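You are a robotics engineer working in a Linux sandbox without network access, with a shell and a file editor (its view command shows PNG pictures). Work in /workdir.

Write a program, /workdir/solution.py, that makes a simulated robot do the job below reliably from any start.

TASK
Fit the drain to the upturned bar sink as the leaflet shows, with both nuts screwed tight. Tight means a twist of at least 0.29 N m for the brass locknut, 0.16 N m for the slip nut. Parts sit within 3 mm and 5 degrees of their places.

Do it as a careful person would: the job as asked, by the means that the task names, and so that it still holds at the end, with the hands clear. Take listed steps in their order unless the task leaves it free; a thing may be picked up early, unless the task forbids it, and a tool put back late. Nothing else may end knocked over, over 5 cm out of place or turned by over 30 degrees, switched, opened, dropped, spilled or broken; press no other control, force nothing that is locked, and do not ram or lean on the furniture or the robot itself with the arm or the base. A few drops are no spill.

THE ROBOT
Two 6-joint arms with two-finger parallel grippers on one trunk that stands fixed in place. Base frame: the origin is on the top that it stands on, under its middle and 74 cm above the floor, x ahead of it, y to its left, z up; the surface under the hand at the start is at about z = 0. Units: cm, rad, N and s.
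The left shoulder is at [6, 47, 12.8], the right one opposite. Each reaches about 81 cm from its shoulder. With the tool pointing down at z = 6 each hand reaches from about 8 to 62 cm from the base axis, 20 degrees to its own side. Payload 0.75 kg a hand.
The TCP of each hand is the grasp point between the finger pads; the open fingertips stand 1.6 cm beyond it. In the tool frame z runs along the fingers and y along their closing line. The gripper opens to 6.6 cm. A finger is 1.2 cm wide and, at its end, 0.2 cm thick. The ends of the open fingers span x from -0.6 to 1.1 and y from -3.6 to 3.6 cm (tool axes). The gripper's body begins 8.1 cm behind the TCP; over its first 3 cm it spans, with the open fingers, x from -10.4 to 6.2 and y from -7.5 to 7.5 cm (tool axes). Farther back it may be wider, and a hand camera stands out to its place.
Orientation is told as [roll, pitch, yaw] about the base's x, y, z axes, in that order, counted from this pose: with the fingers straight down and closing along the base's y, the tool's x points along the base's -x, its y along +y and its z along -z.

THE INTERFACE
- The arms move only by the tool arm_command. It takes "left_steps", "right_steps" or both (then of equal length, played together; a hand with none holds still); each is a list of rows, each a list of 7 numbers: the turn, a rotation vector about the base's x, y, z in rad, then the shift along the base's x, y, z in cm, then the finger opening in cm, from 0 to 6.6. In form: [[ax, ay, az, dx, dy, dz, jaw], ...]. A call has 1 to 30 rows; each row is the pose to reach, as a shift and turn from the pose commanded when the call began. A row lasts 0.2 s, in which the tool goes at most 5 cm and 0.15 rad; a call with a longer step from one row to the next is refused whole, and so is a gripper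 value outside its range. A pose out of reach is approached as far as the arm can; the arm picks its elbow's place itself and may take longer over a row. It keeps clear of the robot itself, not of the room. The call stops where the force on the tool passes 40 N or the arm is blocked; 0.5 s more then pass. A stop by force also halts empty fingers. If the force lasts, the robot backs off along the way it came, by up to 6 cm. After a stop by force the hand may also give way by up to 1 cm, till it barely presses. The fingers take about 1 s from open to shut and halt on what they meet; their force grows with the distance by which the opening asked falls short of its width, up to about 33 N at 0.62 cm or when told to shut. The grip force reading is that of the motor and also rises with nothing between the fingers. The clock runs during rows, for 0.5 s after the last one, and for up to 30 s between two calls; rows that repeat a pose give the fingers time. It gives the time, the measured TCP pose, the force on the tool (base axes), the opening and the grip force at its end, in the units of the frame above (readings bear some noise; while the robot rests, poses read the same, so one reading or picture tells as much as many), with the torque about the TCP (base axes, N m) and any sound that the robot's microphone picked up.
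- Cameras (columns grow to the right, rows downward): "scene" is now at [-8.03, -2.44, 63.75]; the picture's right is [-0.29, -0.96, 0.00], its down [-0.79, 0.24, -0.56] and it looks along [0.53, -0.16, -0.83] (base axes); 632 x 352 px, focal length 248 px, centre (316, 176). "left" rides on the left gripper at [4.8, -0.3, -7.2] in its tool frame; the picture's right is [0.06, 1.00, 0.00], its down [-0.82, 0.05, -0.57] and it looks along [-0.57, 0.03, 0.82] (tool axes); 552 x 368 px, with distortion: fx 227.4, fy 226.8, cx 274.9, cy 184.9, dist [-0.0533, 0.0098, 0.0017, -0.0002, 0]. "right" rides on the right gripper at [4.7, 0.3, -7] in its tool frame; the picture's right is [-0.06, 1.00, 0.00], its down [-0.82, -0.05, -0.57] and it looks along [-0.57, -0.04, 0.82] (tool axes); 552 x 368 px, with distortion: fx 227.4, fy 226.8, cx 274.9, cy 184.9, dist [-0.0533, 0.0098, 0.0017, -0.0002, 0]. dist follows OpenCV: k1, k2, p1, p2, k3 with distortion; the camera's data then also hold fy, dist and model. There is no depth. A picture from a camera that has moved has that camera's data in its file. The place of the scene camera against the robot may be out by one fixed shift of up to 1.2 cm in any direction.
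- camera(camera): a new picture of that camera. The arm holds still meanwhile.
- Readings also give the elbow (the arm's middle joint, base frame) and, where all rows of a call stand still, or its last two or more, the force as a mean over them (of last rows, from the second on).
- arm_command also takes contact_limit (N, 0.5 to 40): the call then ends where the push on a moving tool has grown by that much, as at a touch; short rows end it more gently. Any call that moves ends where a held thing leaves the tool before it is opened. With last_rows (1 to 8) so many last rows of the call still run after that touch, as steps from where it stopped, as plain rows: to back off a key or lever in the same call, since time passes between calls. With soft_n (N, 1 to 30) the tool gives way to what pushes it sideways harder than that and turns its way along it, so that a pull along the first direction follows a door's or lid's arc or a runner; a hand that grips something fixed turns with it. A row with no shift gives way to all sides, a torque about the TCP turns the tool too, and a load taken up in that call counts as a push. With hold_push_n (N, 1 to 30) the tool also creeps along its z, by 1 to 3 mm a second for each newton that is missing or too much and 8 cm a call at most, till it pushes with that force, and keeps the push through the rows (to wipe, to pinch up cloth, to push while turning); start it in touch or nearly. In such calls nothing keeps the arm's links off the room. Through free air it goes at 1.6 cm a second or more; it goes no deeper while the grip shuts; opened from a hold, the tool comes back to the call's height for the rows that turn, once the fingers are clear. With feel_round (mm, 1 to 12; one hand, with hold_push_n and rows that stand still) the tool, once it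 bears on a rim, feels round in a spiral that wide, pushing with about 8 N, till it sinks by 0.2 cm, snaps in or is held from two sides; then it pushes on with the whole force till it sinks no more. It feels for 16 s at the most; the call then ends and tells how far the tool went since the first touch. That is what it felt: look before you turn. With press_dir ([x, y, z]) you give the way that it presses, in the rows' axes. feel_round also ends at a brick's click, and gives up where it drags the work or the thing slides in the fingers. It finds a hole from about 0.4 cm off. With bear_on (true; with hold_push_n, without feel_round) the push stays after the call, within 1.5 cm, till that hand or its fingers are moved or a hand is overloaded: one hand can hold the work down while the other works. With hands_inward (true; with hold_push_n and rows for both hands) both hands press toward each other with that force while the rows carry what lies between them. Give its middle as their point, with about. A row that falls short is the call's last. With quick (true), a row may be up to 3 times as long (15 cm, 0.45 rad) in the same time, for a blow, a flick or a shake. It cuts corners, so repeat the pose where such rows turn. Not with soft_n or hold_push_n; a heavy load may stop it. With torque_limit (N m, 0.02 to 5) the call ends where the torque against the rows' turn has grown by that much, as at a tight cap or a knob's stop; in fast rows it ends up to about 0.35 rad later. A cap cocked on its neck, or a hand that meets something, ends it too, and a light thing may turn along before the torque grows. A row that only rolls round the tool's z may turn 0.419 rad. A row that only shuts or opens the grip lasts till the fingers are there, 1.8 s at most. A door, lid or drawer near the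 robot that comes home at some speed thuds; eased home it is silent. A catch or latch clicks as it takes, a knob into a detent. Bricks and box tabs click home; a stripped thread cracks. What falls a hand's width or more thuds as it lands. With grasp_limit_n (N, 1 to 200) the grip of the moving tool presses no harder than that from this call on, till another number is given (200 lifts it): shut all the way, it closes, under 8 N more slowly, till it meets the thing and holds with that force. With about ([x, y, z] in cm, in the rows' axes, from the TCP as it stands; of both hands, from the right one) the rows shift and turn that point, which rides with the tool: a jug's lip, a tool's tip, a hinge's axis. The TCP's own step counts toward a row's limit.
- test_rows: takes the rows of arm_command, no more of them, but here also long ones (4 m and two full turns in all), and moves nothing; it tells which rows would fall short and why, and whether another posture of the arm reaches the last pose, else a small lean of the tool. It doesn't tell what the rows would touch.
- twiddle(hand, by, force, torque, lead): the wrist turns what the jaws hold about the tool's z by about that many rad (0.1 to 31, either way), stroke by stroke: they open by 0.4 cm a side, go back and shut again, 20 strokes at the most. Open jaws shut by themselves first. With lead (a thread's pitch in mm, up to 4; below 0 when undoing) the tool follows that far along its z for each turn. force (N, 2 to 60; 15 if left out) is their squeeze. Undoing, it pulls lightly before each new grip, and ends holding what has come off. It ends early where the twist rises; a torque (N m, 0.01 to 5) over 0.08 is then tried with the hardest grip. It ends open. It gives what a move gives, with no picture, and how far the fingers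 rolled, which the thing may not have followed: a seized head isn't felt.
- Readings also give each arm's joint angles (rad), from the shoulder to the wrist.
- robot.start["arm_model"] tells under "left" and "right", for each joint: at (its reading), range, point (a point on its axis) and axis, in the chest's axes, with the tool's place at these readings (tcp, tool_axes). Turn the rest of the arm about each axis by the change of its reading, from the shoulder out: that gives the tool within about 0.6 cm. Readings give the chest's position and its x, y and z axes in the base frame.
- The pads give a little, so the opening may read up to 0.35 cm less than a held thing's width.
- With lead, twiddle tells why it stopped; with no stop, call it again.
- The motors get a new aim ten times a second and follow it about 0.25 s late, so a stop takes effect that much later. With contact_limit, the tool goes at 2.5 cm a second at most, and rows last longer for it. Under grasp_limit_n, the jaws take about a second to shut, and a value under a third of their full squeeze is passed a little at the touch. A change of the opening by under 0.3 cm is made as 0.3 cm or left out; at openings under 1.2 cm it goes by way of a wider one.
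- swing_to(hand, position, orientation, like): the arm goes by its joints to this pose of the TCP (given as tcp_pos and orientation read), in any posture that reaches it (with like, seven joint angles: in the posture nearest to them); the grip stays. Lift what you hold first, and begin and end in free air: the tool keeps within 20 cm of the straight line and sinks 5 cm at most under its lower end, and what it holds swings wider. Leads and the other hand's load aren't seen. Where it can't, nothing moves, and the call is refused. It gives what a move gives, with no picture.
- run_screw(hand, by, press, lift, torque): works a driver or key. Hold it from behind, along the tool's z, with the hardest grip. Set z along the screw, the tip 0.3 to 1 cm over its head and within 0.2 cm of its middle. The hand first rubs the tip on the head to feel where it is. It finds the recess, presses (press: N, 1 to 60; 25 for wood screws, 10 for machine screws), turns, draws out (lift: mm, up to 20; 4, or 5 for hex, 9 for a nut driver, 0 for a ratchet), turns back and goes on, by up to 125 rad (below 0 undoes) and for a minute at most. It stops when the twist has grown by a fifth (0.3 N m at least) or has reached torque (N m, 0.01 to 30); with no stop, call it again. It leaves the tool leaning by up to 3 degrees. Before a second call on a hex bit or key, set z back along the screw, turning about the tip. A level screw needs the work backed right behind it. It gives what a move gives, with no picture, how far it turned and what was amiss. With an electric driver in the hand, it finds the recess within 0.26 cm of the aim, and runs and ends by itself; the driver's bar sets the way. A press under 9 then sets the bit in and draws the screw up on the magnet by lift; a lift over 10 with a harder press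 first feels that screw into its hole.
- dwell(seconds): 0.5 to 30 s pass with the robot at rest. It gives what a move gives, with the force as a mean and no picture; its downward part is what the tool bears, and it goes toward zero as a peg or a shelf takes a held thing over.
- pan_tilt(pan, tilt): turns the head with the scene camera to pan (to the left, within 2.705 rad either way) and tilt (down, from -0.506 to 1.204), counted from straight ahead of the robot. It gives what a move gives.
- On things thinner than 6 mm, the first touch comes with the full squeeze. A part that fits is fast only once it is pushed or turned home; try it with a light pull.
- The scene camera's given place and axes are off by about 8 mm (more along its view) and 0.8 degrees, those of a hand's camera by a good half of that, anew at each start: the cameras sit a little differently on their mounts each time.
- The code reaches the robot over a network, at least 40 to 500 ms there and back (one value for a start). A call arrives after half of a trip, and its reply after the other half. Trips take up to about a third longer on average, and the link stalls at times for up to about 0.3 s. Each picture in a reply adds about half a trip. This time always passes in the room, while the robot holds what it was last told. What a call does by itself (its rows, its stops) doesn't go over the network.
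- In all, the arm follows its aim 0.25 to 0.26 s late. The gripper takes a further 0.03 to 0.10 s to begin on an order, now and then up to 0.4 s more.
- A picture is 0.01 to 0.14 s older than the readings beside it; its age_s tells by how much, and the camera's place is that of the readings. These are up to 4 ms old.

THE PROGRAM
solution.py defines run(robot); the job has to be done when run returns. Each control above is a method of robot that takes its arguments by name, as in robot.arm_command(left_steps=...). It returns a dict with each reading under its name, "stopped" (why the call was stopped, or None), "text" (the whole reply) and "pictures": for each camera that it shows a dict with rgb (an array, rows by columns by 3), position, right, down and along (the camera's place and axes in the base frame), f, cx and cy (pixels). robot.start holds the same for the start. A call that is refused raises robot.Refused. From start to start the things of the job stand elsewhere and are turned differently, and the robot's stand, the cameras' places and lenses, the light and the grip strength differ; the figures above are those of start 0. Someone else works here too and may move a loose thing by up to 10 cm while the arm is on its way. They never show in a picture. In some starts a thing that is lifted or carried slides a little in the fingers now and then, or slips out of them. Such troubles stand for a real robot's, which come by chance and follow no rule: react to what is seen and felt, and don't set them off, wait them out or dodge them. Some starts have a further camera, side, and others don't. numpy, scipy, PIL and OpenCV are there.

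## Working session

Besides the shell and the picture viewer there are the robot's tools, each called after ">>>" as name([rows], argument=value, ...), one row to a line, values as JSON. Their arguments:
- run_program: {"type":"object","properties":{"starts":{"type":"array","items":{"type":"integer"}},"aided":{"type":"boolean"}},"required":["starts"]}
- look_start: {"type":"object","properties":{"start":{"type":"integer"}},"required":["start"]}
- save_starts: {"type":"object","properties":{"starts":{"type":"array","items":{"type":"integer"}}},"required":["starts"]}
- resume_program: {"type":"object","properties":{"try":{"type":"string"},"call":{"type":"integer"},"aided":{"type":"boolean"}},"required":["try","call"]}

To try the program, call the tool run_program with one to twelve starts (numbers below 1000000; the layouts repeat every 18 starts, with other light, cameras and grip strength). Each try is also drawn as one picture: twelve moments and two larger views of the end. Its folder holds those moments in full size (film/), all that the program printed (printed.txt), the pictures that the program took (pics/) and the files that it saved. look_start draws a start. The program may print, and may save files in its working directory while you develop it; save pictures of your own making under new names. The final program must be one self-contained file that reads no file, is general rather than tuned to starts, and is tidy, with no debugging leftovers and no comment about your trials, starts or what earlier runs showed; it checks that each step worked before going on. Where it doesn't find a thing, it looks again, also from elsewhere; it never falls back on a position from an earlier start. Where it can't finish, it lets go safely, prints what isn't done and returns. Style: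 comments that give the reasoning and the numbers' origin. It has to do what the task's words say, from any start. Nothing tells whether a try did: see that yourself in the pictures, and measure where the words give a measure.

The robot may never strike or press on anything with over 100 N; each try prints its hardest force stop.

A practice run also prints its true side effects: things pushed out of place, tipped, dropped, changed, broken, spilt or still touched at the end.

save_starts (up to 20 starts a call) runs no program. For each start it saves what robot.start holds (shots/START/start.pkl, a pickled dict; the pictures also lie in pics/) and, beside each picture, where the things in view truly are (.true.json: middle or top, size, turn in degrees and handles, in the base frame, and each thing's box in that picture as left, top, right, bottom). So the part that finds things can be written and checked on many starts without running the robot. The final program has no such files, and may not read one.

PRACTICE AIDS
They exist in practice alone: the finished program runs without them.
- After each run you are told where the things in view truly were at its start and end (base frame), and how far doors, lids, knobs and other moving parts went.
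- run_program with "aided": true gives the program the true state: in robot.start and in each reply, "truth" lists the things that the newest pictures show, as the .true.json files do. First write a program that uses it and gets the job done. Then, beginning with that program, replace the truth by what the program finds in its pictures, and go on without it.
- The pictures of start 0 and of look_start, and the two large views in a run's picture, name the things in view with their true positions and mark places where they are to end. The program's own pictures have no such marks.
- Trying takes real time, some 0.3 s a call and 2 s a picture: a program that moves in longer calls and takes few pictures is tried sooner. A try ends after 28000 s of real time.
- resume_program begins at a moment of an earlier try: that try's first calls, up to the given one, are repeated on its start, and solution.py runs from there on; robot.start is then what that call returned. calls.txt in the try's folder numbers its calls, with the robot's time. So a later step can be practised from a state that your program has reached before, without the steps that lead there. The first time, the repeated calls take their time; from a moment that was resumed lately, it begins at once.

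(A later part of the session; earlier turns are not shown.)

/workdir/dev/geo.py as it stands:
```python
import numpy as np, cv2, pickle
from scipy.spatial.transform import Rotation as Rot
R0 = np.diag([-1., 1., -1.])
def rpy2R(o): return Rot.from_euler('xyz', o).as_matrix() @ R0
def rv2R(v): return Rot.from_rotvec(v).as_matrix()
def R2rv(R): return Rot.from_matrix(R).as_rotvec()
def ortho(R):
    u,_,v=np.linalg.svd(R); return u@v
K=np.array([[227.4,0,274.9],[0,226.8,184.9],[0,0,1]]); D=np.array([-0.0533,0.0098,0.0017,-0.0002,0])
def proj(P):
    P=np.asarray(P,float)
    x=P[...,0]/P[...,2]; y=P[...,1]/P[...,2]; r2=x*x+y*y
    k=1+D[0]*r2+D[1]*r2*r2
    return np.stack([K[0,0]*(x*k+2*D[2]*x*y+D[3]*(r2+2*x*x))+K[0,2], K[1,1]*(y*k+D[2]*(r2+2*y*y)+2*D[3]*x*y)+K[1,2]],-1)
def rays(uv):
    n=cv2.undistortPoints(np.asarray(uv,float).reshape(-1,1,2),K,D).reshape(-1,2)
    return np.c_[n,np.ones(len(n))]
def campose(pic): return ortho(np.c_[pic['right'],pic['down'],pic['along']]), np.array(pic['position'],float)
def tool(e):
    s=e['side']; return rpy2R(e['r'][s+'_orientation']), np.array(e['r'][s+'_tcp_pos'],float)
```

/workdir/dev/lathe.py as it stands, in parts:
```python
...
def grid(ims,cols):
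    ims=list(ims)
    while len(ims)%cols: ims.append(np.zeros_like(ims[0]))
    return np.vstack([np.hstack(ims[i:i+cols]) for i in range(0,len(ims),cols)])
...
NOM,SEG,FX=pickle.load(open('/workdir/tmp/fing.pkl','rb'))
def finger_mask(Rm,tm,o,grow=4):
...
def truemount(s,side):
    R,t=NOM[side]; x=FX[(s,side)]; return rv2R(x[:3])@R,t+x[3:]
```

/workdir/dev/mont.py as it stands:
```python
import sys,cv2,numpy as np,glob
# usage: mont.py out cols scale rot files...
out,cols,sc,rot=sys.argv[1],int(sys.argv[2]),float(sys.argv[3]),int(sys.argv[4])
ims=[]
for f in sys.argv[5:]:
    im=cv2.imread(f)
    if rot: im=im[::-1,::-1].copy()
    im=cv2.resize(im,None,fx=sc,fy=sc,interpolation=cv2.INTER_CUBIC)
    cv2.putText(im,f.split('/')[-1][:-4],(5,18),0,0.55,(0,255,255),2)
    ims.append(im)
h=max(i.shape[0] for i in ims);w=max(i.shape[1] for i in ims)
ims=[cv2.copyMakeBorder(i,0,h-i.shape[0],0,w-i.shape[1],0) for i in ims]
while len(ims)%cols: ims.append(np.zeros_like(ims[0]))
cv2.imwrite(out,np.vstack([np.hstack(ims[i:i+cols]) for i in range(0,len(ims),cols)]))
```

```bash
cd /workdir; sed -n '190,255p' runs/007_start14/printed.txt | grep -E '^(pose|plain|dith)' | sed 's/  */ /g' | cut -c1-100; python3 - <<'EOF'
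import pickle,numpy as np
for s in (0,3,9,14):
    d=pickle.load(open(f'shots/{s}/start.pkl','rb'))
    for k in ('left','right'):
        p=d['pictures'][k]; print(s,k,{a:(b if a!='rgb' else b.shape) for a,b in p.items()})
print(d['arm_model']['right'])
for s in range(18):
    d=pickle.load(open(f'shots/{s}/start.pkl','rb'))
    print(s,d['left_tcp_pos'],d['left_orientation'],d['right_tcp_pos'],d['right_orientation'],d['chest position'],[(round(d['pictures'][k]['f'],1),d['pictures'][k]['rgb'].shape[0]) for k in('left','right')])
EOF
python3 - <<'EOF'
import pickle,numpy as np,cv2
ims=[]
for s in range(18):
    d=pickle.load(open(f'/workdir/shots/{s}/start.pkl','rb'))
    for k in ('left','right'):
        ims.append(cv2.resize(d['pictures'][k]['rgb'][::-1,::-1,::-1],None,fx=.5,fy=.5,interpolation=cv2.INTER_AREA))
cv2.imwrite('/workdir/tmp/m.png',np.vstack([np.hstack(ims[i:i+6]) for i in range(0,36,6)]))
EOF
```

```text
pose [ 35.51 -44.04 19.55]
plain [0. 0. 0. 0. 0. 0.] [-7. 1. 2. 2. -2. -7.] [ 0.1 -2. -1. ] [-0.1 -0.3 -0.1] [0.8, -0.4, 2.2] 3
plain [0. 0. 0. 0. 0. 0.] [-6. 1. 18. 2. 0. 3.] [-4. -1.6 -5.7] [ 0.1 0.2 -0.1] [-2.6, 0.7, -1.4] 37
plain [0. 0. 0. 0. 0. 0.] [ 3. 20. 2. 0. 2. 3.] [ 0.5 1.2 -6.5] [0.1 0.3 0. ] [2.0, 0.7, 0.4] 377.4
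plain [0. 0. 0. 0. 0. 0.] [-4. 1. 4. 0. -2. 5.] [-0.1 -1.2 -1.6] [ 0.2 0.1 -0.1] [0.4, -0.2, 1.8] 38
plain [0. 0. 0. 0. 0. 0.] [-9. -1. 4. 3. 2. 3.] [-1. -2.3 -0.9] [ 0.2 -0.1 -0. ] [0.0, -0.5, 1.3] 38
plain [0. 0. 0. 0. 0. 0.] [ 5. 18. 2. -3. -2. 3.] [ 1. 0.7 -5.9] [-0. -0.3 0. ] [3.0, 1.3, 0.8] 388.
plain [0. 0. 0. 0. 0. 0.] [ 5. 20. 18. 3. 2. -7.] [ -3.4 1.7 -10.9] [0.3 0. 0.2] [0.6, 0.4, -1.8] 39
plain [0. 0. 0. 0. 0. 0.] [-7. 18. 2. 3. 2. 5.] [ 0.4 -1.6 -6.6] [-0.1 -0.1 -0.7] [2.6, -0.1, 0.4] 3
dith [0. 0. 0. 0. 0. 0.] [-2. 12. 11. 2. -2. -5.] [-1.5 -0.4 -6.4] [-0.1 -0. 0.4] [-0.5, -0.8, -0.4]
dith [0. 0. 0. 0. 0. 0.] [-1. 10. 9. 2. 0. -2.] [-2. 0.1 -6. ] [-0.5 0.2 -0.4] [0.0, -0.1, 0.3] 411.
dith [0. 0. 0. 0. 0. 0.] [-4. 12. 9. 2. 2. -3.] [-1.6 -0.7 -6.3] [ 0.1 0.3 -0.1] [-0.3, -0.8, -0.3] 
dith [0. 0. 0. 0. 0. 0.] [-1. 10. 9. 2. 3. -3.] [-2.5 0.2 -5.9] [-0.4 0.3 -0.3] [-1.1, -0.5, -0.2] 4
dith [0. 0. 0. 0. 0. 0.] [ 1. 10. 9. 2. 2. 0.] [-2.2 0.5 -5.6] [-0.3 0. -0. ] [-0.2, 0.3, -0.7] 435.
dith [0. 0. 0. 0. 0. 0.] [-1. 10. 9. 0. 2. 0.] [-2.2 -0.4 -5.5] [-0.4 0.1 0.1] [-2.2, -1.1, -1.3] 44
dith [0. 0. 0. 0. 0. 0.] [-2. 12. 6. 2. 5. -2.] [-1.9 -0.4 -5.2] [-0.3 -0. 0.1] [-0.6, -0.3, -1.4] 4
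dith [0. 0. 0. 0. 0. 0.] [ 1. 10. 9. 0. 3. 2.] [-2.2 0.2 -5.5] [-0.1 0.2 0.1] [-0.8, 0.7, -0.9] 460.
dith2 [0. 0. 0. 0. 0. 0.] [-1. 6. 9. 0. 0. -2.] [-1.8 -0.4 -4.9] [-0.1 0.1 -0.5] [-0.2, -1.2, 0.1] 4
dith2 [0. 0. 0. 0. 0. 0.] [-4. 8. 11. 0. 0. -5.] [-1.9 -1.1 -6. ] [ 0.1 0.3 -0.4] [1.1, 0.9, 0.9] 47
dith2 [0. 0. 0. 0. 0. 0.] [ 1. 12. 8. 2. 2. 0.] [-1.4 0.7 -5.6] [0.2 0.2 0.3] [-0.6, 0.6, -0.6] 477.
dith2 [0. 0. 0. 0. 0. 0.] [ 1. 13. 9. 0. -2. 2.] [-1. 0. -6.3] [-0.1 -0.2 0.2] [-0.4, -0.1, -0.4] 48
dith2 [0. 0. 0. 0. 0. 0.] [-1. 8. 11. 0. 0. -2.] [-2. -0.4 -5.6] [ 0.1 0.1 -0. ] [0.0, 0.0, -0.3] 48
dith2 [0. 0. 0. 0. 0. 0.] [-1. 8. 9. 0. 0. -2.] [-1.4 -0.3 -5.5] [ 0.2 0.2 -0.5] [-1.3, 0.2, -0.6] 4
dith2 [0. 0. 0. 0. 0. 0.] [ 1. 12. 8. 0. 2. 2.] [-1.5 0.3 -5.4] [0. 0.2 0.5] [0.5, -0.4, -0.7] 500.8
dith2 [0. 0. 0. 0. 0. 0.] [-1. 8. 9. -2. 2. -3.] [-1.9 -0.5 -5.5] [ 0. 0.4 -0.5] [0.1, 0.5, -0.1] 50
0 left {'position': array([25.41, 46.72, 39.71]), 'right': array([-0.0568,  0.9984,  0.0028]), 'down': array([0.8268, 0.0454, 0.5607]), 'along': array([ 0.5597,  0.0341, -0.828 ]), 'f': 227.4, 'cx': 274.9, 'cy': 184.9, 'fy': 226.8, 'dist': array([-0.0533,  0.0098,  0.0017, -0.0002,  0.    ]), 'model': 'radial', 'age_s': 0.11, 'rgb': (368, 552, 3)}
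0 right {'position': array([ 23.17, -21.47,  42.34]), 'right': array([ 0.0568,  0.9983, -0.0153]), 'down': array([ 0.8246, -0.0382,  0.5643]), 'along': array([ 0.5628, -0.0447, -0.8254]), 'f': 227.4, 'cx': 274.9, 'cy': 184.9, 'fy': 226.8, 'dist': array([-0.0533,  0.0098,  0.0017, -0.0002,  0.    ]), 'model': 'radial', 'age_s': 0.133, 'rgb': (368, 552, 3)}
3 left {'position': array([23.06, 31.02, 42.69]), 'right': array([-0.0603,  0.9982,  0.0115]), 'down': array([0.8242, 0.0433, 0.5646]), 'along': array([ 0.5631,  0.0435, -0.8253]), 'f': 227.4, 'cx': 274.9, 'cy': 184.9, 'fy': 226.8, 'dist': array([-0.0533,  0.0098,  0.0017, -0.0002,  0.    ]), 'model': 'radial', 'age_s': 0.053, 'rgb': (368, 552, 3)}
3 right {'position': array([ 25.4 , -46.85,  39.58]), 'right': array([ 0.0548,  0.9985, -0.0018]), 'down': array([ 0.8262, -0.0443,  0.5616]), 'along': array([ 0.5606, -0.0323, -0.8274]), 'f': 227.4, 'cx': 274.9, 'cy': 184.9, 'fy': 226.8, 'dist': array([-0.0533,  0.0098,  0.0017, -0.0002,  0.    ]), 'model': 'radial', 'age_s': 0.043, 'rgb': (368, 552, 3)}
9 left {'position': array([25.9 , 17.67, 42.53]), 'right': array([-0.0566,  0.9982,  0.0158]), 'down': array([0.8246, 0.0378, 0.5645]), 'along': array([ 0.5629,  0.045 , -0.8253]), 'f': 227.4, 'cx': 274.9, 'cy': 184.9, 'fy': 226.8, 'dist': array([-0.0533,  0.0098,  0.0017, -0.0002,  0.    ]), 'model': 'radial', 'age_s': 0.045, 'rgb': (368, 552, 3)}
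9 right {'position': array([ 25.43, -46.67,  39.61]), 'right': array([ 0.0643,  0.998 , -0.0036]), 'down': array([ 0.826 , -0.0513,  0.5613]), 'along': array([ 0.5599, -0.0391, -0.8276]), 'f': 227.4, 'cx': 274.9, 'cy': 184.9, 'fy': 226.8, 'dist': array([-0.0533,  0.0098,  0.0017, -0.0002,  0.    ]), 'model': 'radial', 'age_s': 0.035, 'rgb': (368, 552, 3)}
14 left {'position': array([21.53, 12.01, 42.49]), 'right': array([-0.0558,  0.9983,  0.0161]), 'down': array([0.824 , 0.0369, 0.5654]), 'along': array([ 0.5639,  0.0448, -0.8247]), 'f': 227.4, 'cx': 274.9, 'cy': 184.9, 'fy': 226.8, 'dist': array([-0.0533,  0.0098,  0.0017, -0.0002,  0.    ]), 'model': 'radial', 'age_s': 0.024, 'rgb': (368, 552, 3)}
14 right {'position': array([ 25.46, -46.74,  39.63]), 'right': array([ 0.0525,  0.9986, -0.003 ]), 'down': array([ 0.8273, -0.0418,  0.5602]), 'along': array([ 0.5593, -0.032 , -0.8284]), 'f': 227.4, 'cx': 274.9, 'cy': 184.9, 'fy': 226.8, 'dist': array([-0.0533,  0.0098,  0.0017, -0.0002,  0.    ]), 'model': 'radial', 'age_s': 0.023, 'rgb': (368, 552, 3)}
{'at': [0.00297, -0.33196, 0.0, 1.5879, -0.0014, 1.90328, -0.00559], 'range': [[-3.05433, 3.05433], [-1.81514, 1.22173], [0.0, 0.0], [0.03491, 3.10669], [-3.05433, 3.05433], [-1.8326, 2.19911], [-3.05433, 3.05433]], 'point': [[6.0, -47.0, -4.8], [6.0, -47.0, 0.0], [6.0, -47.0, 0.0], [1.85, -47.01, 30.31], [20.87, -46.96, 36.5], [30.38, -46.93, 39.6], [30.19, -46.94, 29.13]], 'axis': [[0.0, 0.0, 1.0], [-0.0029, 1.0, 0.0], [0.0, 0.0, 0.0], [-0.0029, 1.0, 0.0], [0.9508, 0.0028, 0.3098], [-0.0025, 1.0, -0.0013], [-0.0175, -0.0014, -0.9998]], 'slides': [False, False, False, False, False, False, False], 'tcp': [30.03, -46.96, 19.63], 'tool_axes': [[-0.9998, -0.0073, 0.0167], [-0.0073, 1.0, -0.0012], [-0.0167, -0.0014, -0.9999]]}
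0 [30.02, 46.94, 32.44] [0.002, 0.016, -0.003] [27.8, -21.88, 35.29] [-0.014, 0.012, 0.003] [-0.01, -0.01, 12.8] [(227.4, 368), (227.4, 368)]
1 [29.0, 20.41, 35.29] [0.016, 0.014, -0.001] [30.02, -46.93, 32.38] [-0.002, 0.019, 0.0] [0.0, 0.02, 12.81] [(227.4, 368), (227.4, 368)]
2 [28.65, 20.92, 35.3] [0.014, 0.014, -0.002] [30.02, -46.96, 32.38] [-0.002, 0.017, -0.001] [0.01, 0.0, 12.82] [(227.4, 368), (227.4, 368)]
3 [27.77, 31.42, 35.41] [0.01, 0.014, 0.0] [30.04, -47.04, 32.39] [0.0, 0.018, 0.003] [0.0, -0.0, 12.79] [(227.4, 368), (227.4, 368)]
4 [27.62, 22.24, 35.35] [0.012, 0.012, -0.002] [30.0, -47.07, 32.42] [0.0, 0.018, 0.0] [0.01, 0.01, 12.8] [(227.4, 368), (227.4, 368)]
5 [30.03, 46.88, 32.4] [0.002, 0.016, 0.0] [25.84, -12.93, 35.26] [-0.016, 0.01, 0.005] [-0.0, 0.0, 12.81] [(227.4, 368), (227.4, 368)]
6 [25.32, 14.12, 35.23] [0.017, 0.011, -0.005] [30.02, -47.08, 32.42] [0.0, 0.015, -0.008] [0.01, -0.02, 12.8] [(227.4, 368), (227.4, 368)]
7 [27.77, 37.96, 35.44] [0.005, 0.014, 0.0] [30.03, -46.99, 32.43] [-0.002, 0.016, -0.004] [-0.01, 0.03, 12.81] [(227.4, 368), (227.4, 368)]
8 [29.15, 20.16, 35.31] [0.016, 0.012, -0.004] [30.04, -46.98, 32.44] [-0.002, 0.016, 0.005] [-0.02, 0.01, 12.79] [(227.4, 368), (227.4, 368)]
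9 [30.48, 18.03, 35.3] [0.016, 0.012, -0.003] [30.02, -47.05, 32.4] [-0.002, 0.016, -0.003] [-0.0, 0.0, 12.79] [(227.4, 368), (227.4, 368)]
10 [26.36, 12.0, 35.27] [0.018, 0.011, -0.005] [30.01, -46.96, 32.4] [-0.002, 0.017, 0.0] [-0.0, -0.01, 12.81] [(227.4, 368), (227.4, 368)]
11 [30.02, 46.99, 32.34] [0.0, 0.018, -0.005] [26.72, -10.97, 35.13] [-0.014, 0.009, 0.005] [0.02, 0.01, 12.8] [(227.4, 368), (227.4, 368)]
12 [26.39, 11.95, 35.28] [0.017, 0.01, -0.003] [30.05, -47.02, 32.43] [0.0, 0.016, 0.003] [-0.01, 0.02, 12.8] [(227.4, 368), (227.4, 368)]
13 [30.74, 28.44, 35.35] [0.011, 0.016, -0.002] [30.0, -46.96, 32.38] [-0.002, 0.018, 0.0] [0.0, 0.01, 12.8] [(227.4, 368), (227.4, 368)]
14 [26.16, 12.46, 35.23] [0.016, 0.011, -0.003] [30.04, -46.97, 32.43] [-0.002, 0.017, 0.007] [-0.02, -0.0, 12.8] [(227.4, 368), (227.4, 368)]
15 [26.96, 23.05, 35.37] [0.014, 0.012, -0.002] [30.04, -47.06, 32.41] [0.0, 0.016, -0.009] [-0.0, -0.01, 12.8] [(227.4, 368), (227.4, 368)]
16 [28.38, 21.32, 35.32] [0.014, 0.014, -0.003] [30.02, -47.02, 32.41] [-0.002, 0.017, 0.005] [0.0, 0.01, 12.79] [(227.4, 368), (227.4, 368)]
17 [30.03, 46.93, 32.44] [0.002, 0.016, -0.002] [25.47, -13.68, 35.3] [-0.015, 0.009, 0.005] [0.01, -0.01, 12.8] [(227.4, 368), (227.4, 368)]
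```

View /workdir/tmp/m.png

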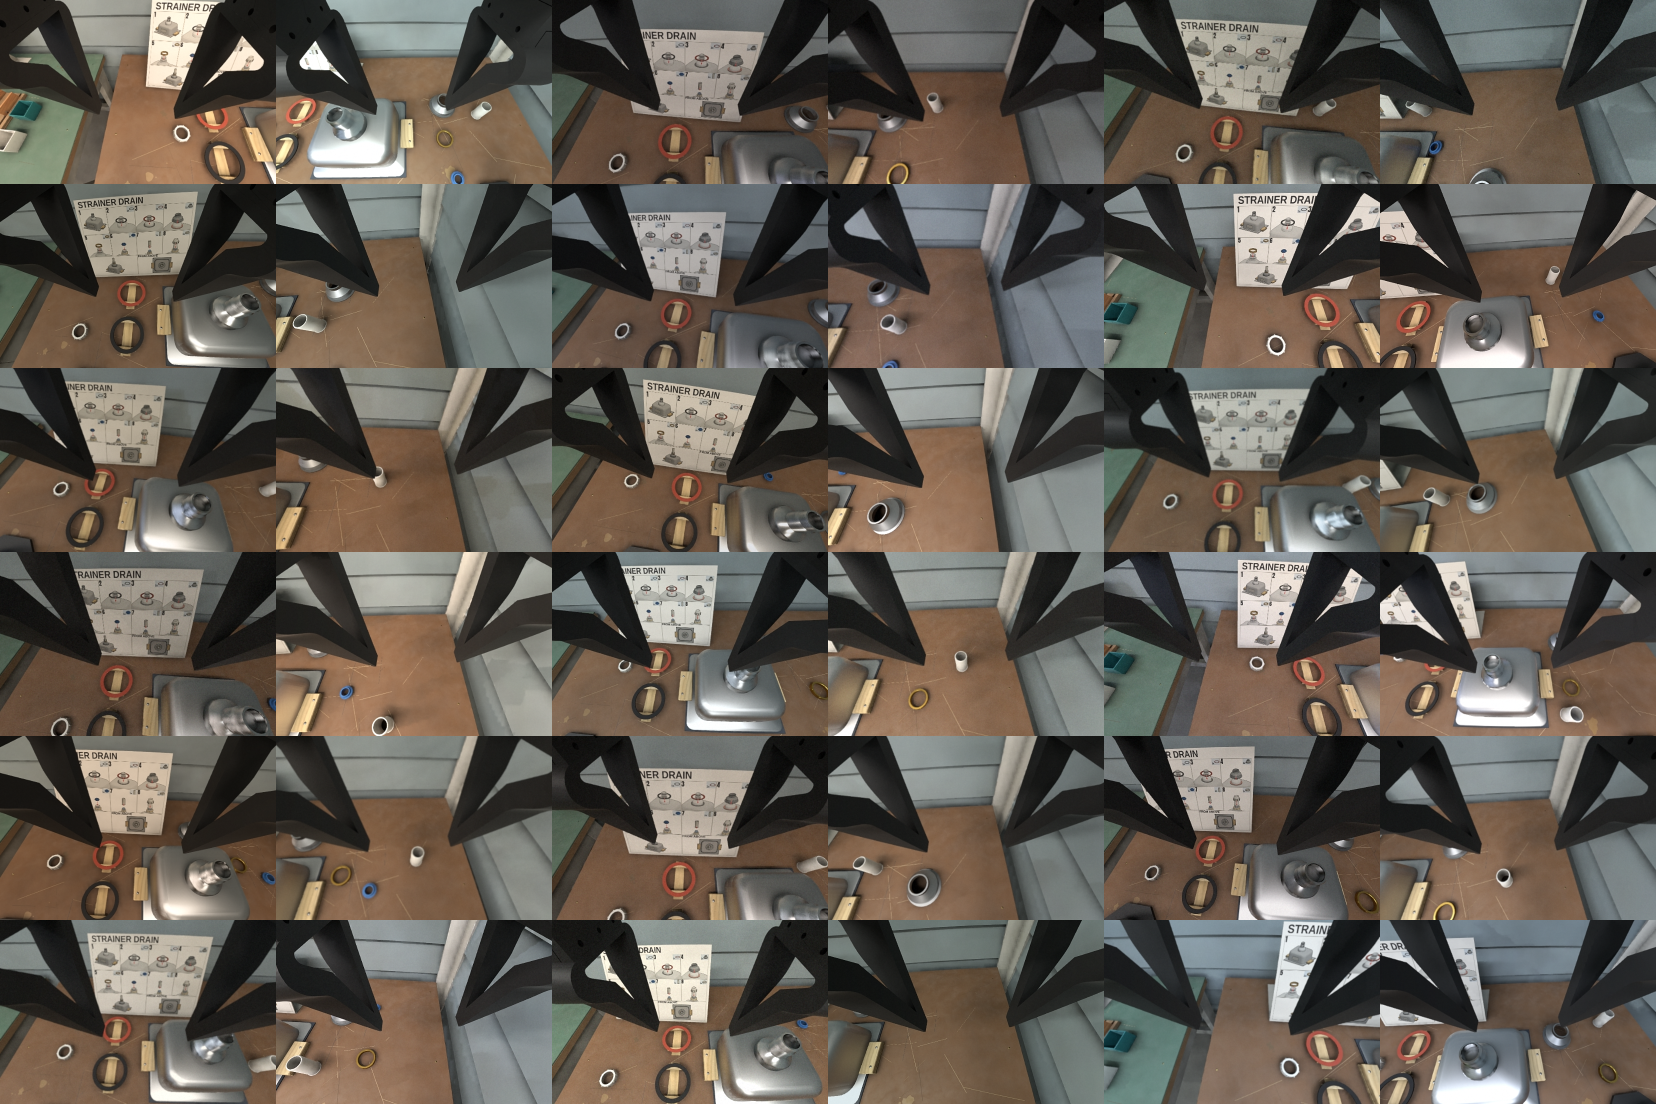

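```bash
mkdir -p /workdir/src; cd /workdir; cat > src/a_arm.py <<'EOF'
"""Fit the drain to the upturned bar sink, in the order that the leaflet shows.

The arms' readings are degrees and centimetres off, and the fits leave about a
millimetre.  So every picture of the hand cameras serves two ends: it finds the
parts, which are all bodies of revolution of known outline, and it calibrates
the arm that took it.  Units: cm, rad, N.  Poses are 4 x 4 matrices.
"""
import cv2
import numpy as np
from scipy.spatial.transform import Rotation

X, Y, Z = np.eye(3)


class Trouble(Exception):
    """A step that cannot be finished; the text says why."""


# --------------------------------------------------------------------- poses

def spin(vector):
    return cv2.Rodrigues(np.asarray(vector, float))[0]


def spin_of(matrix):
    return Rotation.from_matrix(matrix).as_rotvec()


def pose(turn=np.eye(3), place=(0, 0, 0)):
    result = np.eye(4)
    result[:3, :3], result[:3, 3] = turn, place
    return result


def moved(start, shift):
    return pose(start[:3, :3], start[:3, 3] + shift)


def inverse(frame):
    return pose(frame[:3, :3].T, -frame[:3, :3].T @ frame[:3, 3])


def carry(frame, points):
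    return np.asarray(points) @ frame[:3, :3].T + frame[:3, 3]


def between(first, last, share):
    turn = spin(share * spin_of(last[:3, :3] @ first[:3, :3].T))
    return pose(turn @ first[:3, :3], first[:3, 3] + share * (last[:3, 3] - first[:3, 3]))


def length(vector):
    return np.linalg.norm(vector, axis=-1)


def heading(azimuth, lean=0.0):
    """Tool axes with the fingers down, leaning towards the azimuth about their closing line."""
    return spin(Z * azimuth) @ spin(Y * (np.pi - lean))


# ----------------------------------------------------------------------- arm

OPEN = 6.6
# Links and joint ranges as robot.start["arm_model"] has them, with the arm straight up.
LINKS = np.array([[0, 0, 0], [5.95, 0, 30], [0, 0, 30], [0, 0, 0], [0, 0, 0], [0, 0, 19.98]])
JOINT_AXES = np.array([Z, Y, Y, Z, Y, Z])
LOWEST = np.array([-3.05, -1.81, 0.22, -3.05, -1.83, -3.05])
HIGHEST = np.array([3.05, 1.22, 3.10, 3.05, 2.19, 3.05])
# A joint comes to rest anywhere within this band of its aim (dry friction, rad) ...
FRICTION = np.array([4.5, 12, 7.5, 2.5, 2, 5]) * 1e-3
# ... and the band's middle hangs below the aim by this much per cm of the weight's lever.
SAG = np.array([0, 0.33, 0.33, 0.5, 0.5, 0]) * 1e-3
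# What is unknown about an arm, with its likely size.
OFFSET, FLEX, STAND, TIP, CAM_TURN, CAM_SHIFT = (
    slice(0, 6), slice(6, 12), slice(12, 15), slice(15, 18), slice(18, 21), slice(21, 24))
DOUBT = np.r_[0.02, 0.03, 0.03, 0.05, 0.05, 0.05,  1e-7, 1e-4, 1e-4, 3e-4, 3e-4, 1e-7,
              [0.7] * 3, 0.005, 0.005, 1e-6, [0.007] * 3, [0.45] * 3]


class Arm:
    """One arm: its calibration, and moves that are given as true poses of the TCP."""

    def __init__(self, robot, side):
        self.robot, self.side = robot, side
        self.shoulder = np.array([6, 47 if side == "left" else -47, 12.8])
        self.error = np.zeros(len(DOUBT))
        self.jaw = OPEN
        self.reply = robot.start
        self.told_mount = inverse(self.read_pose()) @ told_pose(robot.start["pictures"][side])
        self.find_aim()

    def chain(self, angles):
        """The tool's pose at these angles, and each joint's place and axis."""
        turn, place, places, axes = np.eye(3), self.shoulder, [], []
        for angle, axis, link in zip(angles, JOINT_AXES, LINKS):
            places.append(place)
            axes.append(turn @ axis)
            turn = turn @ spin(axis * angle)
            place = place + turn @ link
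        return pose(turn, place), np.array(places), np.array(axes)

    def unchain(self, tool):
        """The angles for a pose, elbow up; beyond reach the arm comes out straight."""
        wrist = carry(tool, -LINKS[5]) - self.shoulder
        upper, fore = length(LINKS[1]), length(LINKS[2])
        crank = np.arctan2(LINKS[1, 0], LINKS[1, 2])
        bend = np.arccos(np.clip((wrist @ wrist - upper**2 - fore**2) / (2 * upper * fore), -1, 1))
        swing = np.arctan2(wrist[1], wrist[0])
        lift = np.arctan2(length(wrist[:2]), wrist[2]) - crank - np.arctan2(
            fore * np.sin(bend), upper + fore * np.cos(bend))
        rest = (spin(Z * swing) @ spin(Y * (lift + bend + crank))).T @ tool[:3, :3]
        return np.array([swing, lift, bend + crank, np.arctan2(rest[1, 2], rest[0, 2]),
                         np.arccos(np.clip(rest[2, 2], -1, 1)), np.arctan2(rest[2, 1], -rest[2, 0])])

    def levers(self, angles):
        """The weight's lever about each joint: the hand, and half as much at the elbow."""
        tool, places, axes = self.chain(angles)
        result = (np.cross(Z, carry(tool, -14 * Z) - places) * axes).sum(1)
        result[1] += 0.5 * np.cross(Z, places[2] - places[1]) @ axes[1]
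        return result

    def stand(self):
        return pose(spin(self.error[TIP]), self.shoulder + self.error[STAND]) @ pose(place=-self.shoulder)

    def true_angles(self, angles):
        return angles + self.error[OFFSET] + self.error[FLEX] * self.levers(angles)

    def tool_at(self, angles):
        return self.stand() @ self.chain(self.true_angles(angles))[0]

    def angles_for(self, tool):
        """What the joints read when the tool truly has this pose."""
        angles = self.unchain(inverse(self.stand()) @ tool) - self.error[OFFSET]
        return angles - self.error[FLEX] * self.levers(angles)

    def spare(self, tool):
        """How far the joints stay from their ends at this pose (rad; below 0: out of reach)."""
        true = self.unchain(inverse(self.stand()) @ tool)
        angles = true - self.error[OFFSET]
        return min(true[2] - LOWEST[2], (angles - LOWEST).min(), (HIGHEST - angles).min())

    @property
    def mount(self):
        return pose(spin(self.error[CAM_TURN]) @ self.told_mount[:3, :3],
                    self.told_mount[:3, 3] + self.error[CAM_SHIFT])

    def reading(self, name):
        return np.array(self.reply[f"{self.side}_{name}"], float)

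    def read_pose(self):
        turn = Rotation.from_euler("xyz", self.reading("orientation")).as_matrix()
        return pose(turn @ heading(0), self.reading("tcp_pos"))

    @property
    def angles(self):
        return self.unchain(self.read_pose())

    @property
    def tool(self):
        return self.tool_at(self.angles)

    def aim_for(self, angles):
        return self.chain(angles - SAG * self.levers(angles))[0]

    def find_aim(self):
        """Rows count from the commanded pose, which no reading gives: infer it."""
        self.aim = self.aim_for(self.angles)

    def rows(self, path):
        return [[*map(float, spin_of(aim[:3, :3] @ self.aim[:3, :3].T)),
                 *map(float, aim[:3, 3] - self.aim[:3, 3]), float(self.jaw)]
                for aim in map(self.aim_for, path)]

    def play(self, path, **options):
        """Run through joint angles, one set a row.  Tells whether the arm got through."""
        for first in range(0, len(path), 30):
            part = path[first:first + 30]
            self.reply = self.robot.arm_command(**{self.side + "_steps": self.rows(part)}, **options)
            if self.reply["stopped"] or "out of reach" in self.reply["text"]:
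                self.find_aim()
                return False
            self.aim = self.aim_for(part[-1])
        return True

    @property
    def aimed(self):
        """The angles round which the arm rests under its present aim."""
        angles = self.unchain(self.aim)
        return angles + SAG * self.levers(angles + SAG * self.levers(angles))

    def eased(self, angles_at, stride):
        """A path sampled into rows that start and end gently and keep a row's limits."""
        tools = [self.chain(angles_at(share))[0] for share in np.linspace(0, 1, 9)]
        size = max(max(length(b[:3, 3] - a[:3, 3]) / stride, length(spin_of(b[:3, :3] @ a[:3, :3].T)) / 0.125)
                   for a, b in zip(tools, tools[1:]))
        count = int(np.ceil(8 * size))
        speed = np.r_[0.25, 0.5, 0.75, np.ones(max(count - 3, 0)), 0.75, 0.5, 0.25] if count > 1 else [1, 1]
        return [angles_at(share) for share in np.cumsum(speed) / np.sum(speed)]

    def swing(self, tool):
        """Go by the joints, for long ways through free air."""
        first, last = self.aimed, self.angles_for(tool)
        return self.play(self.eased(lambda share: first + share * (last - first), 4.0))

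    def line(self, tool, stride=2.0):
        """Go along a straight line."""
        first = self.tool_at(self.aimed)
        return self.play(self.eased(lambda share: self.angles_for(between(first, tool, share)), stride))


def told_pose(picture):
    """Where the robot believes the camera of a picture to be."""
    left, _, right = np.linalg.svd(np.c_[picture["right"], picture["down"], picture["along"]])
    return pose(left @ right, picture["position"])
EOF
cat > dev/e6.py <<'EOF'
import pickle,time
def run(robot):
    np.set_printoptions(precision=3,suppress=True,linewidth=200)
    t0=time.time()
    L,R=Arm(robot,'left'),Arm(robot,'right'); LOG=[]
    def snap(A,tag):
        r=robot.camera(camera=A.side); p=r['pictures'][A.side]
        LOG.append(dict(tag=tag,side=A.side,pic=p,truth=r.get('truth'),r={k:v for k,v in A.reply.items() if k!='pictures'},aimed=A.aimed))
        print(tag,A.side,((A.angles-A.aimed)*1000).round(),A.levers(A.angles).round(),round(time.time()-t0),A.reply['t'])
    def go(A,x,y,z,az,lean):
        T=pose(heading(az,lean),(x,y,z))
        if A.spare(T)<0.03: print('unreach',x,y,z,az,lean,A.angles_for(T)); return False
        if not A.swing(T): print('STOP',A.reply['text'][:200])
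        return True
    go(L,27,42,32,0,0.1); go(R,27,-42,32,0,0.1)
    for v in ((27,42,32,0,.1),(27,42,28,1.2,.1),(18,30,29,0,.1),(35,30,31,-.2,.15),(28,22,30,-1.2,.1),(28,12,33,-1.2,.45)):
        go(L,*v); snap(L,'survey')
    T={t['name']:np.array(t['centre']) for t in robot.start['truth']}
    def strainer(A):
        for da,lean,d in ((0,0.15,17),(0.6,0.5,15),(-0.6,0.5,15),(0,0.85,15)):
            az=np.arctan2(*(S-A.shoulder)[1::-1])+da
            for ln in np.arange(lean,1.0,0.05):
                Rr=heading(az,ln); p=S-Rr@[4.75-d*np.sin(.3),0,-7.15+d*np.cos(.3)]
                if A.spare(pose(Rr,p))>0.1: break
            go(A,*p,az,ln); snap(A,'strainer')
    for e in LOG:
        for t in e['truth']: T[t['name']]=np.array(t['centre'])
    S=T['rubber gasket']+[5.4,-27.5,0]; S[2]=19.7
    strainer(L); L.line(moved(L.tool,[0,3,7])); go(L,25,45,33,0,0.1)
    for v in ((27,-42,32,0,.1),(38,-36,31,0,.3),(27,-42,28,-1.2,.1),(16,-30,29,1.7,.1),(16,-20,29,2.6,.1),(32,-22,30,1.2,.1),(42,-14,32,.8,.3),(28,-12,33,1.2,.45)):
        go(R,*v); snap(R,'survey')
    strainer(R); R.line(moved(R.tool,[0,-3,7])); go(R,25,-45,33,0,0.1)
    pickle.dump(dict(log=LOG,start=robot.start),open('log.pkl','wb'))
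EOF
cat src/a_arm.py dev/e6.py > solution.py
```

```text
(no output)
```

>>> run_program(starts=[1,8], aided=true)

```text
start 1: the program ran to its end; ended at 77 s after 50 calls; force stops 0; side effects: none; picture: runs/008_start1/film.png
truly, at the start (base frame, cm): rubber gasket middle [17.0, 27.5, 1.8], turned -90.0 degrees; friction ring middle [32.0, 27.5, 1.7], turned -90.0 degrees; pressure cup middle [40.9, -19.6, 2.6], turned -43.0 degrees; sealing washer middle [11.9, -22.0, 0.8], turned -1.0 degrees; flanged tailpiece middle [45.2, -35.7, 4.0], turned 119.0 degrees; brass locknut middle [23.3, -27.5, 0.6], turned 9.0 degrees; slip nut middle [24.4, 45.3, 0.8], turned 133.0 degrees; drain leaflet middle [50.3, 24.1, 13.3], turned -94.0 degrees
truly, at the end (base frame, cm): rubber gasket middle [17.0, 27.5, 1.8], turned -90.0 degrees; friction ring middle [32.0, 27.5, 1.7], turned -90.0 degrees; pressure cup middle [40.9, -19.6, 2.6], turned -43.0 degrees; sealing washer middle [11.9, -22.0, 0.8], turned -1.0 degrees; flanged tailpiece middle [45.2, -35.7, 4.0], turned 119.0 degrees; brass locknut middle [23.3, -27.5, 0.6], turned 9.0 degrees; slip nut middle [24.4, 45.3, 0.8], turned 133.0 degrees; drain leaflet middle [50.3, 24.1, 13.3], turned -94.0 degrees
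survey left [ -8.   6.  -6.   1.   2. -10.] [ 0. 16. 29. -0.  1.  0.] 8 5.4
survey left [ 3. -3. -6.  0. -2.  8.] [ 0. 17. 30. -1.  0. -0.] 12 8.8
survey left [ 9.  4. -1. -0. -5. -2.] [ 0. 15. 30. -1.  0. -0.] 17 12.1
survey left [-6. -9. 15.  2.  0. -5.] [ 0. 32. 30. -0.  1.  0.] 21 14.4
survey left [ 7. -8. -0.  2. -6. -3.] [ 0. 33. 30.  0.  1. -0.] 25 17.6
survey left [ 4. -9. 12.  7.  3.  8.] [ 0. 37. 31.  1.  2. -0.] 29 19.5
strainer left [  4. -12.  15.   1.  -5.   8.] [ 0. 54. 29. -0.  1.  0.] 33 21.7
strainer left [ 7. 12. -5. -4. -3.  9.] [ 0. 47. 32. -2.  2.  0.] 38 24.4
strainer left [-7.  7.  1.  9. -4. -6.] [ 0. 47. 32.  2.  2.  0.] 42 27.9
strainer left [ 7. 12. -9. -2.  5.  6.] [ 0. 35. 34.  0.  4. -0.] 46 30.7
survey right [-5.  2. -2.  3.  1. -2.] [ 0. 16. 29.  0.  1.  0.] 54 37.4
survey right [-5. -5. 10.  2.  5. -2.] [ 0. 29. 31.  1.  2. -0.] 57 39.6
survey right [ 5.  7. -9.  2. -0. -5.] [ 0. 18. 30.  1.  0.  0.] 61 42.9
survey right [-4.  3. -6. -3. -0.  9.] [ 0. 13. 29. -0.  0.  0.] 69 49.1
survey right [-7. -3. 10. -1. -0. 10.] [ 0. 28. 30. -1.  0.  0.] 73 52.0
survey right [ 6. -9. 12. -0. -1. -7.] [ 0. 37. 30. -0.  1. -0.] 77 55.8
survey right [  5. -10.  11.  -1.   0.  -5.] [ 0. 52. 29. -0.  2. -0.] 81 57.9
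survey right [-5.  7. -2. -2. -2.  6.] [ 0. 38. 32. -1.  3. -0.] 84 60.1
strainer right [-5. -6.  4.  5.  4. -3.] [ 0. 54. 29. -0.  1. -0.] 88 62.2
strainer right [ 7. 12. -8. -8.  1. 11.] [ 0. 47. 32. -2.  2.  0.] 92 65.0
strainer right [ -8.   8.  -3.  10.  -3. -12.] [ 0. 47. 32.  2.  2.  0.] 96 68.5
strainer right [  3.  12. -13.   8.  10.  -7.] [ 0. 35. 34. -0.  4. -0.] 99 71.2

start 8: the program ran to its end; ended at 87 s after 50 calls; force stops 0; side effects: none; picture: runs/008_start8/film.png
truly, at the start (base frame, cm): rubber gasket middle [22.0, 27.5, 1.8], turned -90.0 degrees; friction ring middle [37.0, 27.5, 1.7], turned -90.0 degrees; pressure cup middle [39.1, -33.2, 2.6], turned -142.0 degrees; sealing washer middle [2.2, -15.9, 0.8], turned -19.0 degrees; flanged tailpiece middle [40.1, -19.4, 4.0], turned 65.0 degrees; brass locknut middle [8.0, -32.8, 0.6], turned -150.0 degrees; slip nut middle [33.3, 48.8, 0.8], turned -49.0 degrees; drain leaflet middle [57.3, 20.7, 13.3], turned -90.0 degrees
truly, at the end (base frame, cm): rubber gasket middle [22.0, 27.5, 1.8], turned -90.0 degrees; friction ring middle [37.0, 27.5, 1.7], turned -90.0 degrees; pressure cup middle [39.1, -33.2, 2.6], turned -142.0 degrees; sealing washer middle [2.2, -15.9, 0.8], turned -19.0 degrees; flanged tailpiece middle [40.1, -19.4, 4.0], turned 65.0 degrees; brass locknut middle [8.0, -32.8, 0.6], turned -150.0 degrees; slip nut middle [33.3, 48.8, 0.8], turned -49.0 degrees
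survey left [ -9.   7.  -6.   1.   1. -10.] [ 0. 16. 29. -0.  1. -0.] 9 5.9
survey left [-0. -3. -9. -3.  1.  6.] [ 0. 17. 30. -1.  0. -0.] 14 9.7
survey left [ 7.  5. -3. -3. -1. -6.] [ 0. 16. 29. -0.  0.  0.] 21 13.4
survey left [-3. -7. 11.  2.  2. -8.] [ 0. 32. 30. -0.  1.  0.] 26 16.2
survey left [  2.  -4.  -3.   5.  -2. -10.] [ 0. 33. 30.  0.  1. -0.] 32 19.7
survey left [ 8. -8. 11.  2.  6.  4.] [ 0. 37. 31.  1.  2.  0.] 36 22.1
strainer left [  3. -14.  17.  -0.  -6.   3.] [ 0. 57. 28.  0.  1.  0.] 40 24.6
strainer left [ 7. 14. -8. -6.  2. 11.] [ 0. 50. 32. -2.  2.  0.] 45 27.7
strainer left [-6.  9.  0.  7. -2. -9.] [ 0. 50. 32.  2.  2.  0.] 50 31.7
strainer left [  1.  14. -14.   7.   7.  -2.] [ 0. 38. 34. -0.  4. -0.] 54 34.8
survey right [-7.  0. -0.  4.  1. -4.] [ 0. 16. 29.  0.  1. -0.] 63 42.4
survey right [-5. -4.  8.  4.  2. -3.] [ 0. 29. 31.  1.  2.  0.] 68 45.0
survey right [ 6.  7. -5. -1. -6. -5.] [ 0. 18. 30.  1.  0.  0.] 73 48.7
survey right [-10.   6.  -5.  -1.  -0.   2.] [ 0. 13. 29. -0.  0.  0.] 81 55.2
survey right [ -7. -10.  14.  -4.  -3.   5.] [ 0. 28. 30. -1.  0.  0.] 86 58.6
survey right [  4.  -7.   9.   3.   1. -11.] [ 0. 37. 30. -0.  1.  0.] 91 62.8
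survey right [  4. -12.  11.   1.   3. -10.] [ 0. 52. 29. -0.  2.  0.] 94 65.3
survey right [-6.  9. -5. -2.  3.  5.] [ 0. 38. 31. -1.  2. -0.] 98 67.9
strainer right [ -6. -16.  18.   3.  -6.  -7.] [ 0. 57. 28. -0.  1. -0.] 101 70.5
strainer right [ 6. 14. -6. -4.  0.  3.] [ 0. 50. 32. -2.  2.  0.] 106 73.6
strainer right [-4. 11. -1.  4.  1. -8.] [ 0. 50. 32.  2.  2. -0.] 111 77.6
strainer right [ 6.  9. -4. -3. -2.  4.] [ 0. 37. 34.  0.  4.  0.] 115 80.7
```

```bash
cd /workdir; python3 dev/mont.py tmp/m.png 5 0.6 1 $(ls runs/008_start8/pics/*t.png | tail -22)
```

```text
(no output)
```

View /workdir/tmp/m.png

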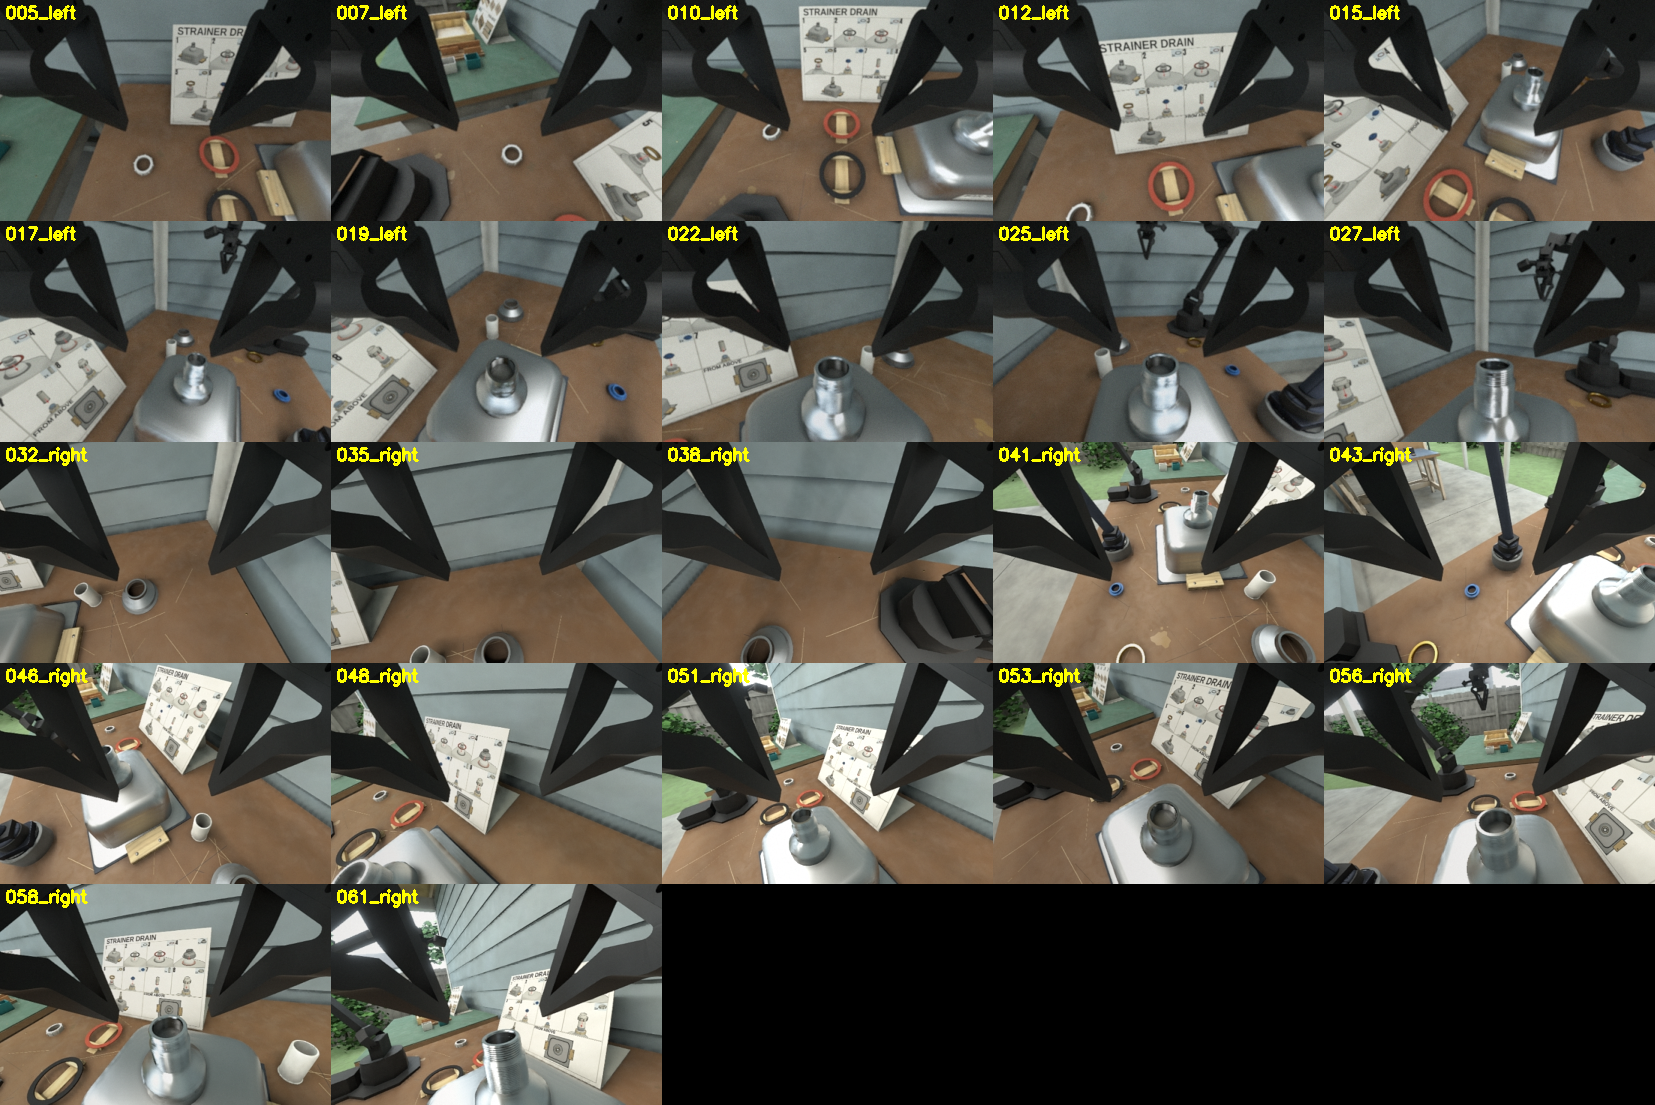

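View /workdir/runs/008_start8/film.png

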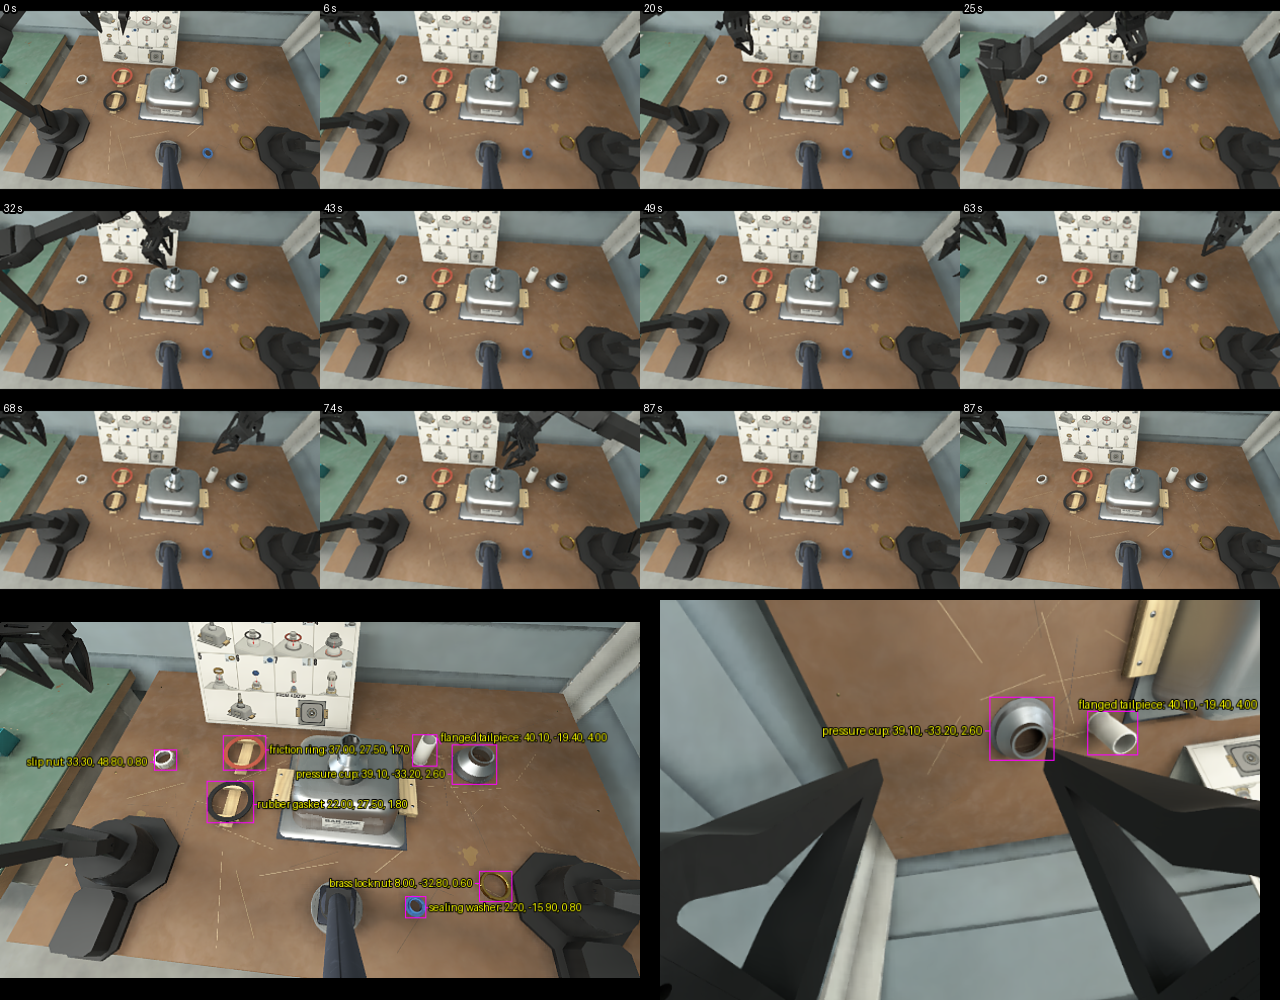

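```bash
cd /workdir; python3 - <<'EOF'
import sys; sys.path.insert(0,'dev')
from lathe import *
ims=[]
for s in (1,14):
    for e in pickle.load(open(f'runs/005_start{s}/log.pkl','rb'))['log']:
        if e['tag']!='fing': continue
        o=e['r'][e['side']+'_opening']
        if 4.5<o<5.5 or o<1: continue
        R,t=truemount(s,e['side']); m=finger_mask(R,t,o)
        im=(255*(e['pic']['rgb'][:,:,::-1]/255.)**.6).astype(np.uint8).copy()
        cv2.drawContours(im,cv2.findContours(m,cv2.RETR_LIST,cv2.CHAIN_APPROX_NONE)[0],-1,(0,255,0),1)
        ims.append(im[::-1,::-1])
cv2.imwrite('tmp/m.png',grid(ims,3))
print(SEG)
EOF
```

```text
[[[ 8.72426791e-01  1.21152656e-02  1.61632601e+00]
  [ 1.52329479e-01  3.50192131e-03  1.60960013e+00]]

 [[-4.78166176e-02 -1.01546024e-02  1.76692546e+00]
  [-2.22987422e+00  5.90343444e-01 -4.30703506e+00]]

 [[ 9.24349558e-01  2.77016565e-01  1.42205584e+00]
  [ 1.73764100e+00  2.01110126e+00 -2.60863561e+00]]

 [[ 1.76458897e+00  7.97402694e-01 -5.12467678e+00]
  [ 6.95467898e-01  7.61696524e-01 -5.12944288e+00]]

 [[ 1.06831540e+00  5.85235085e-01 -4.32348532e+00]
  [ 1.79106830e+00  6.17807170e-01 -5.08635072e+00]]]
```

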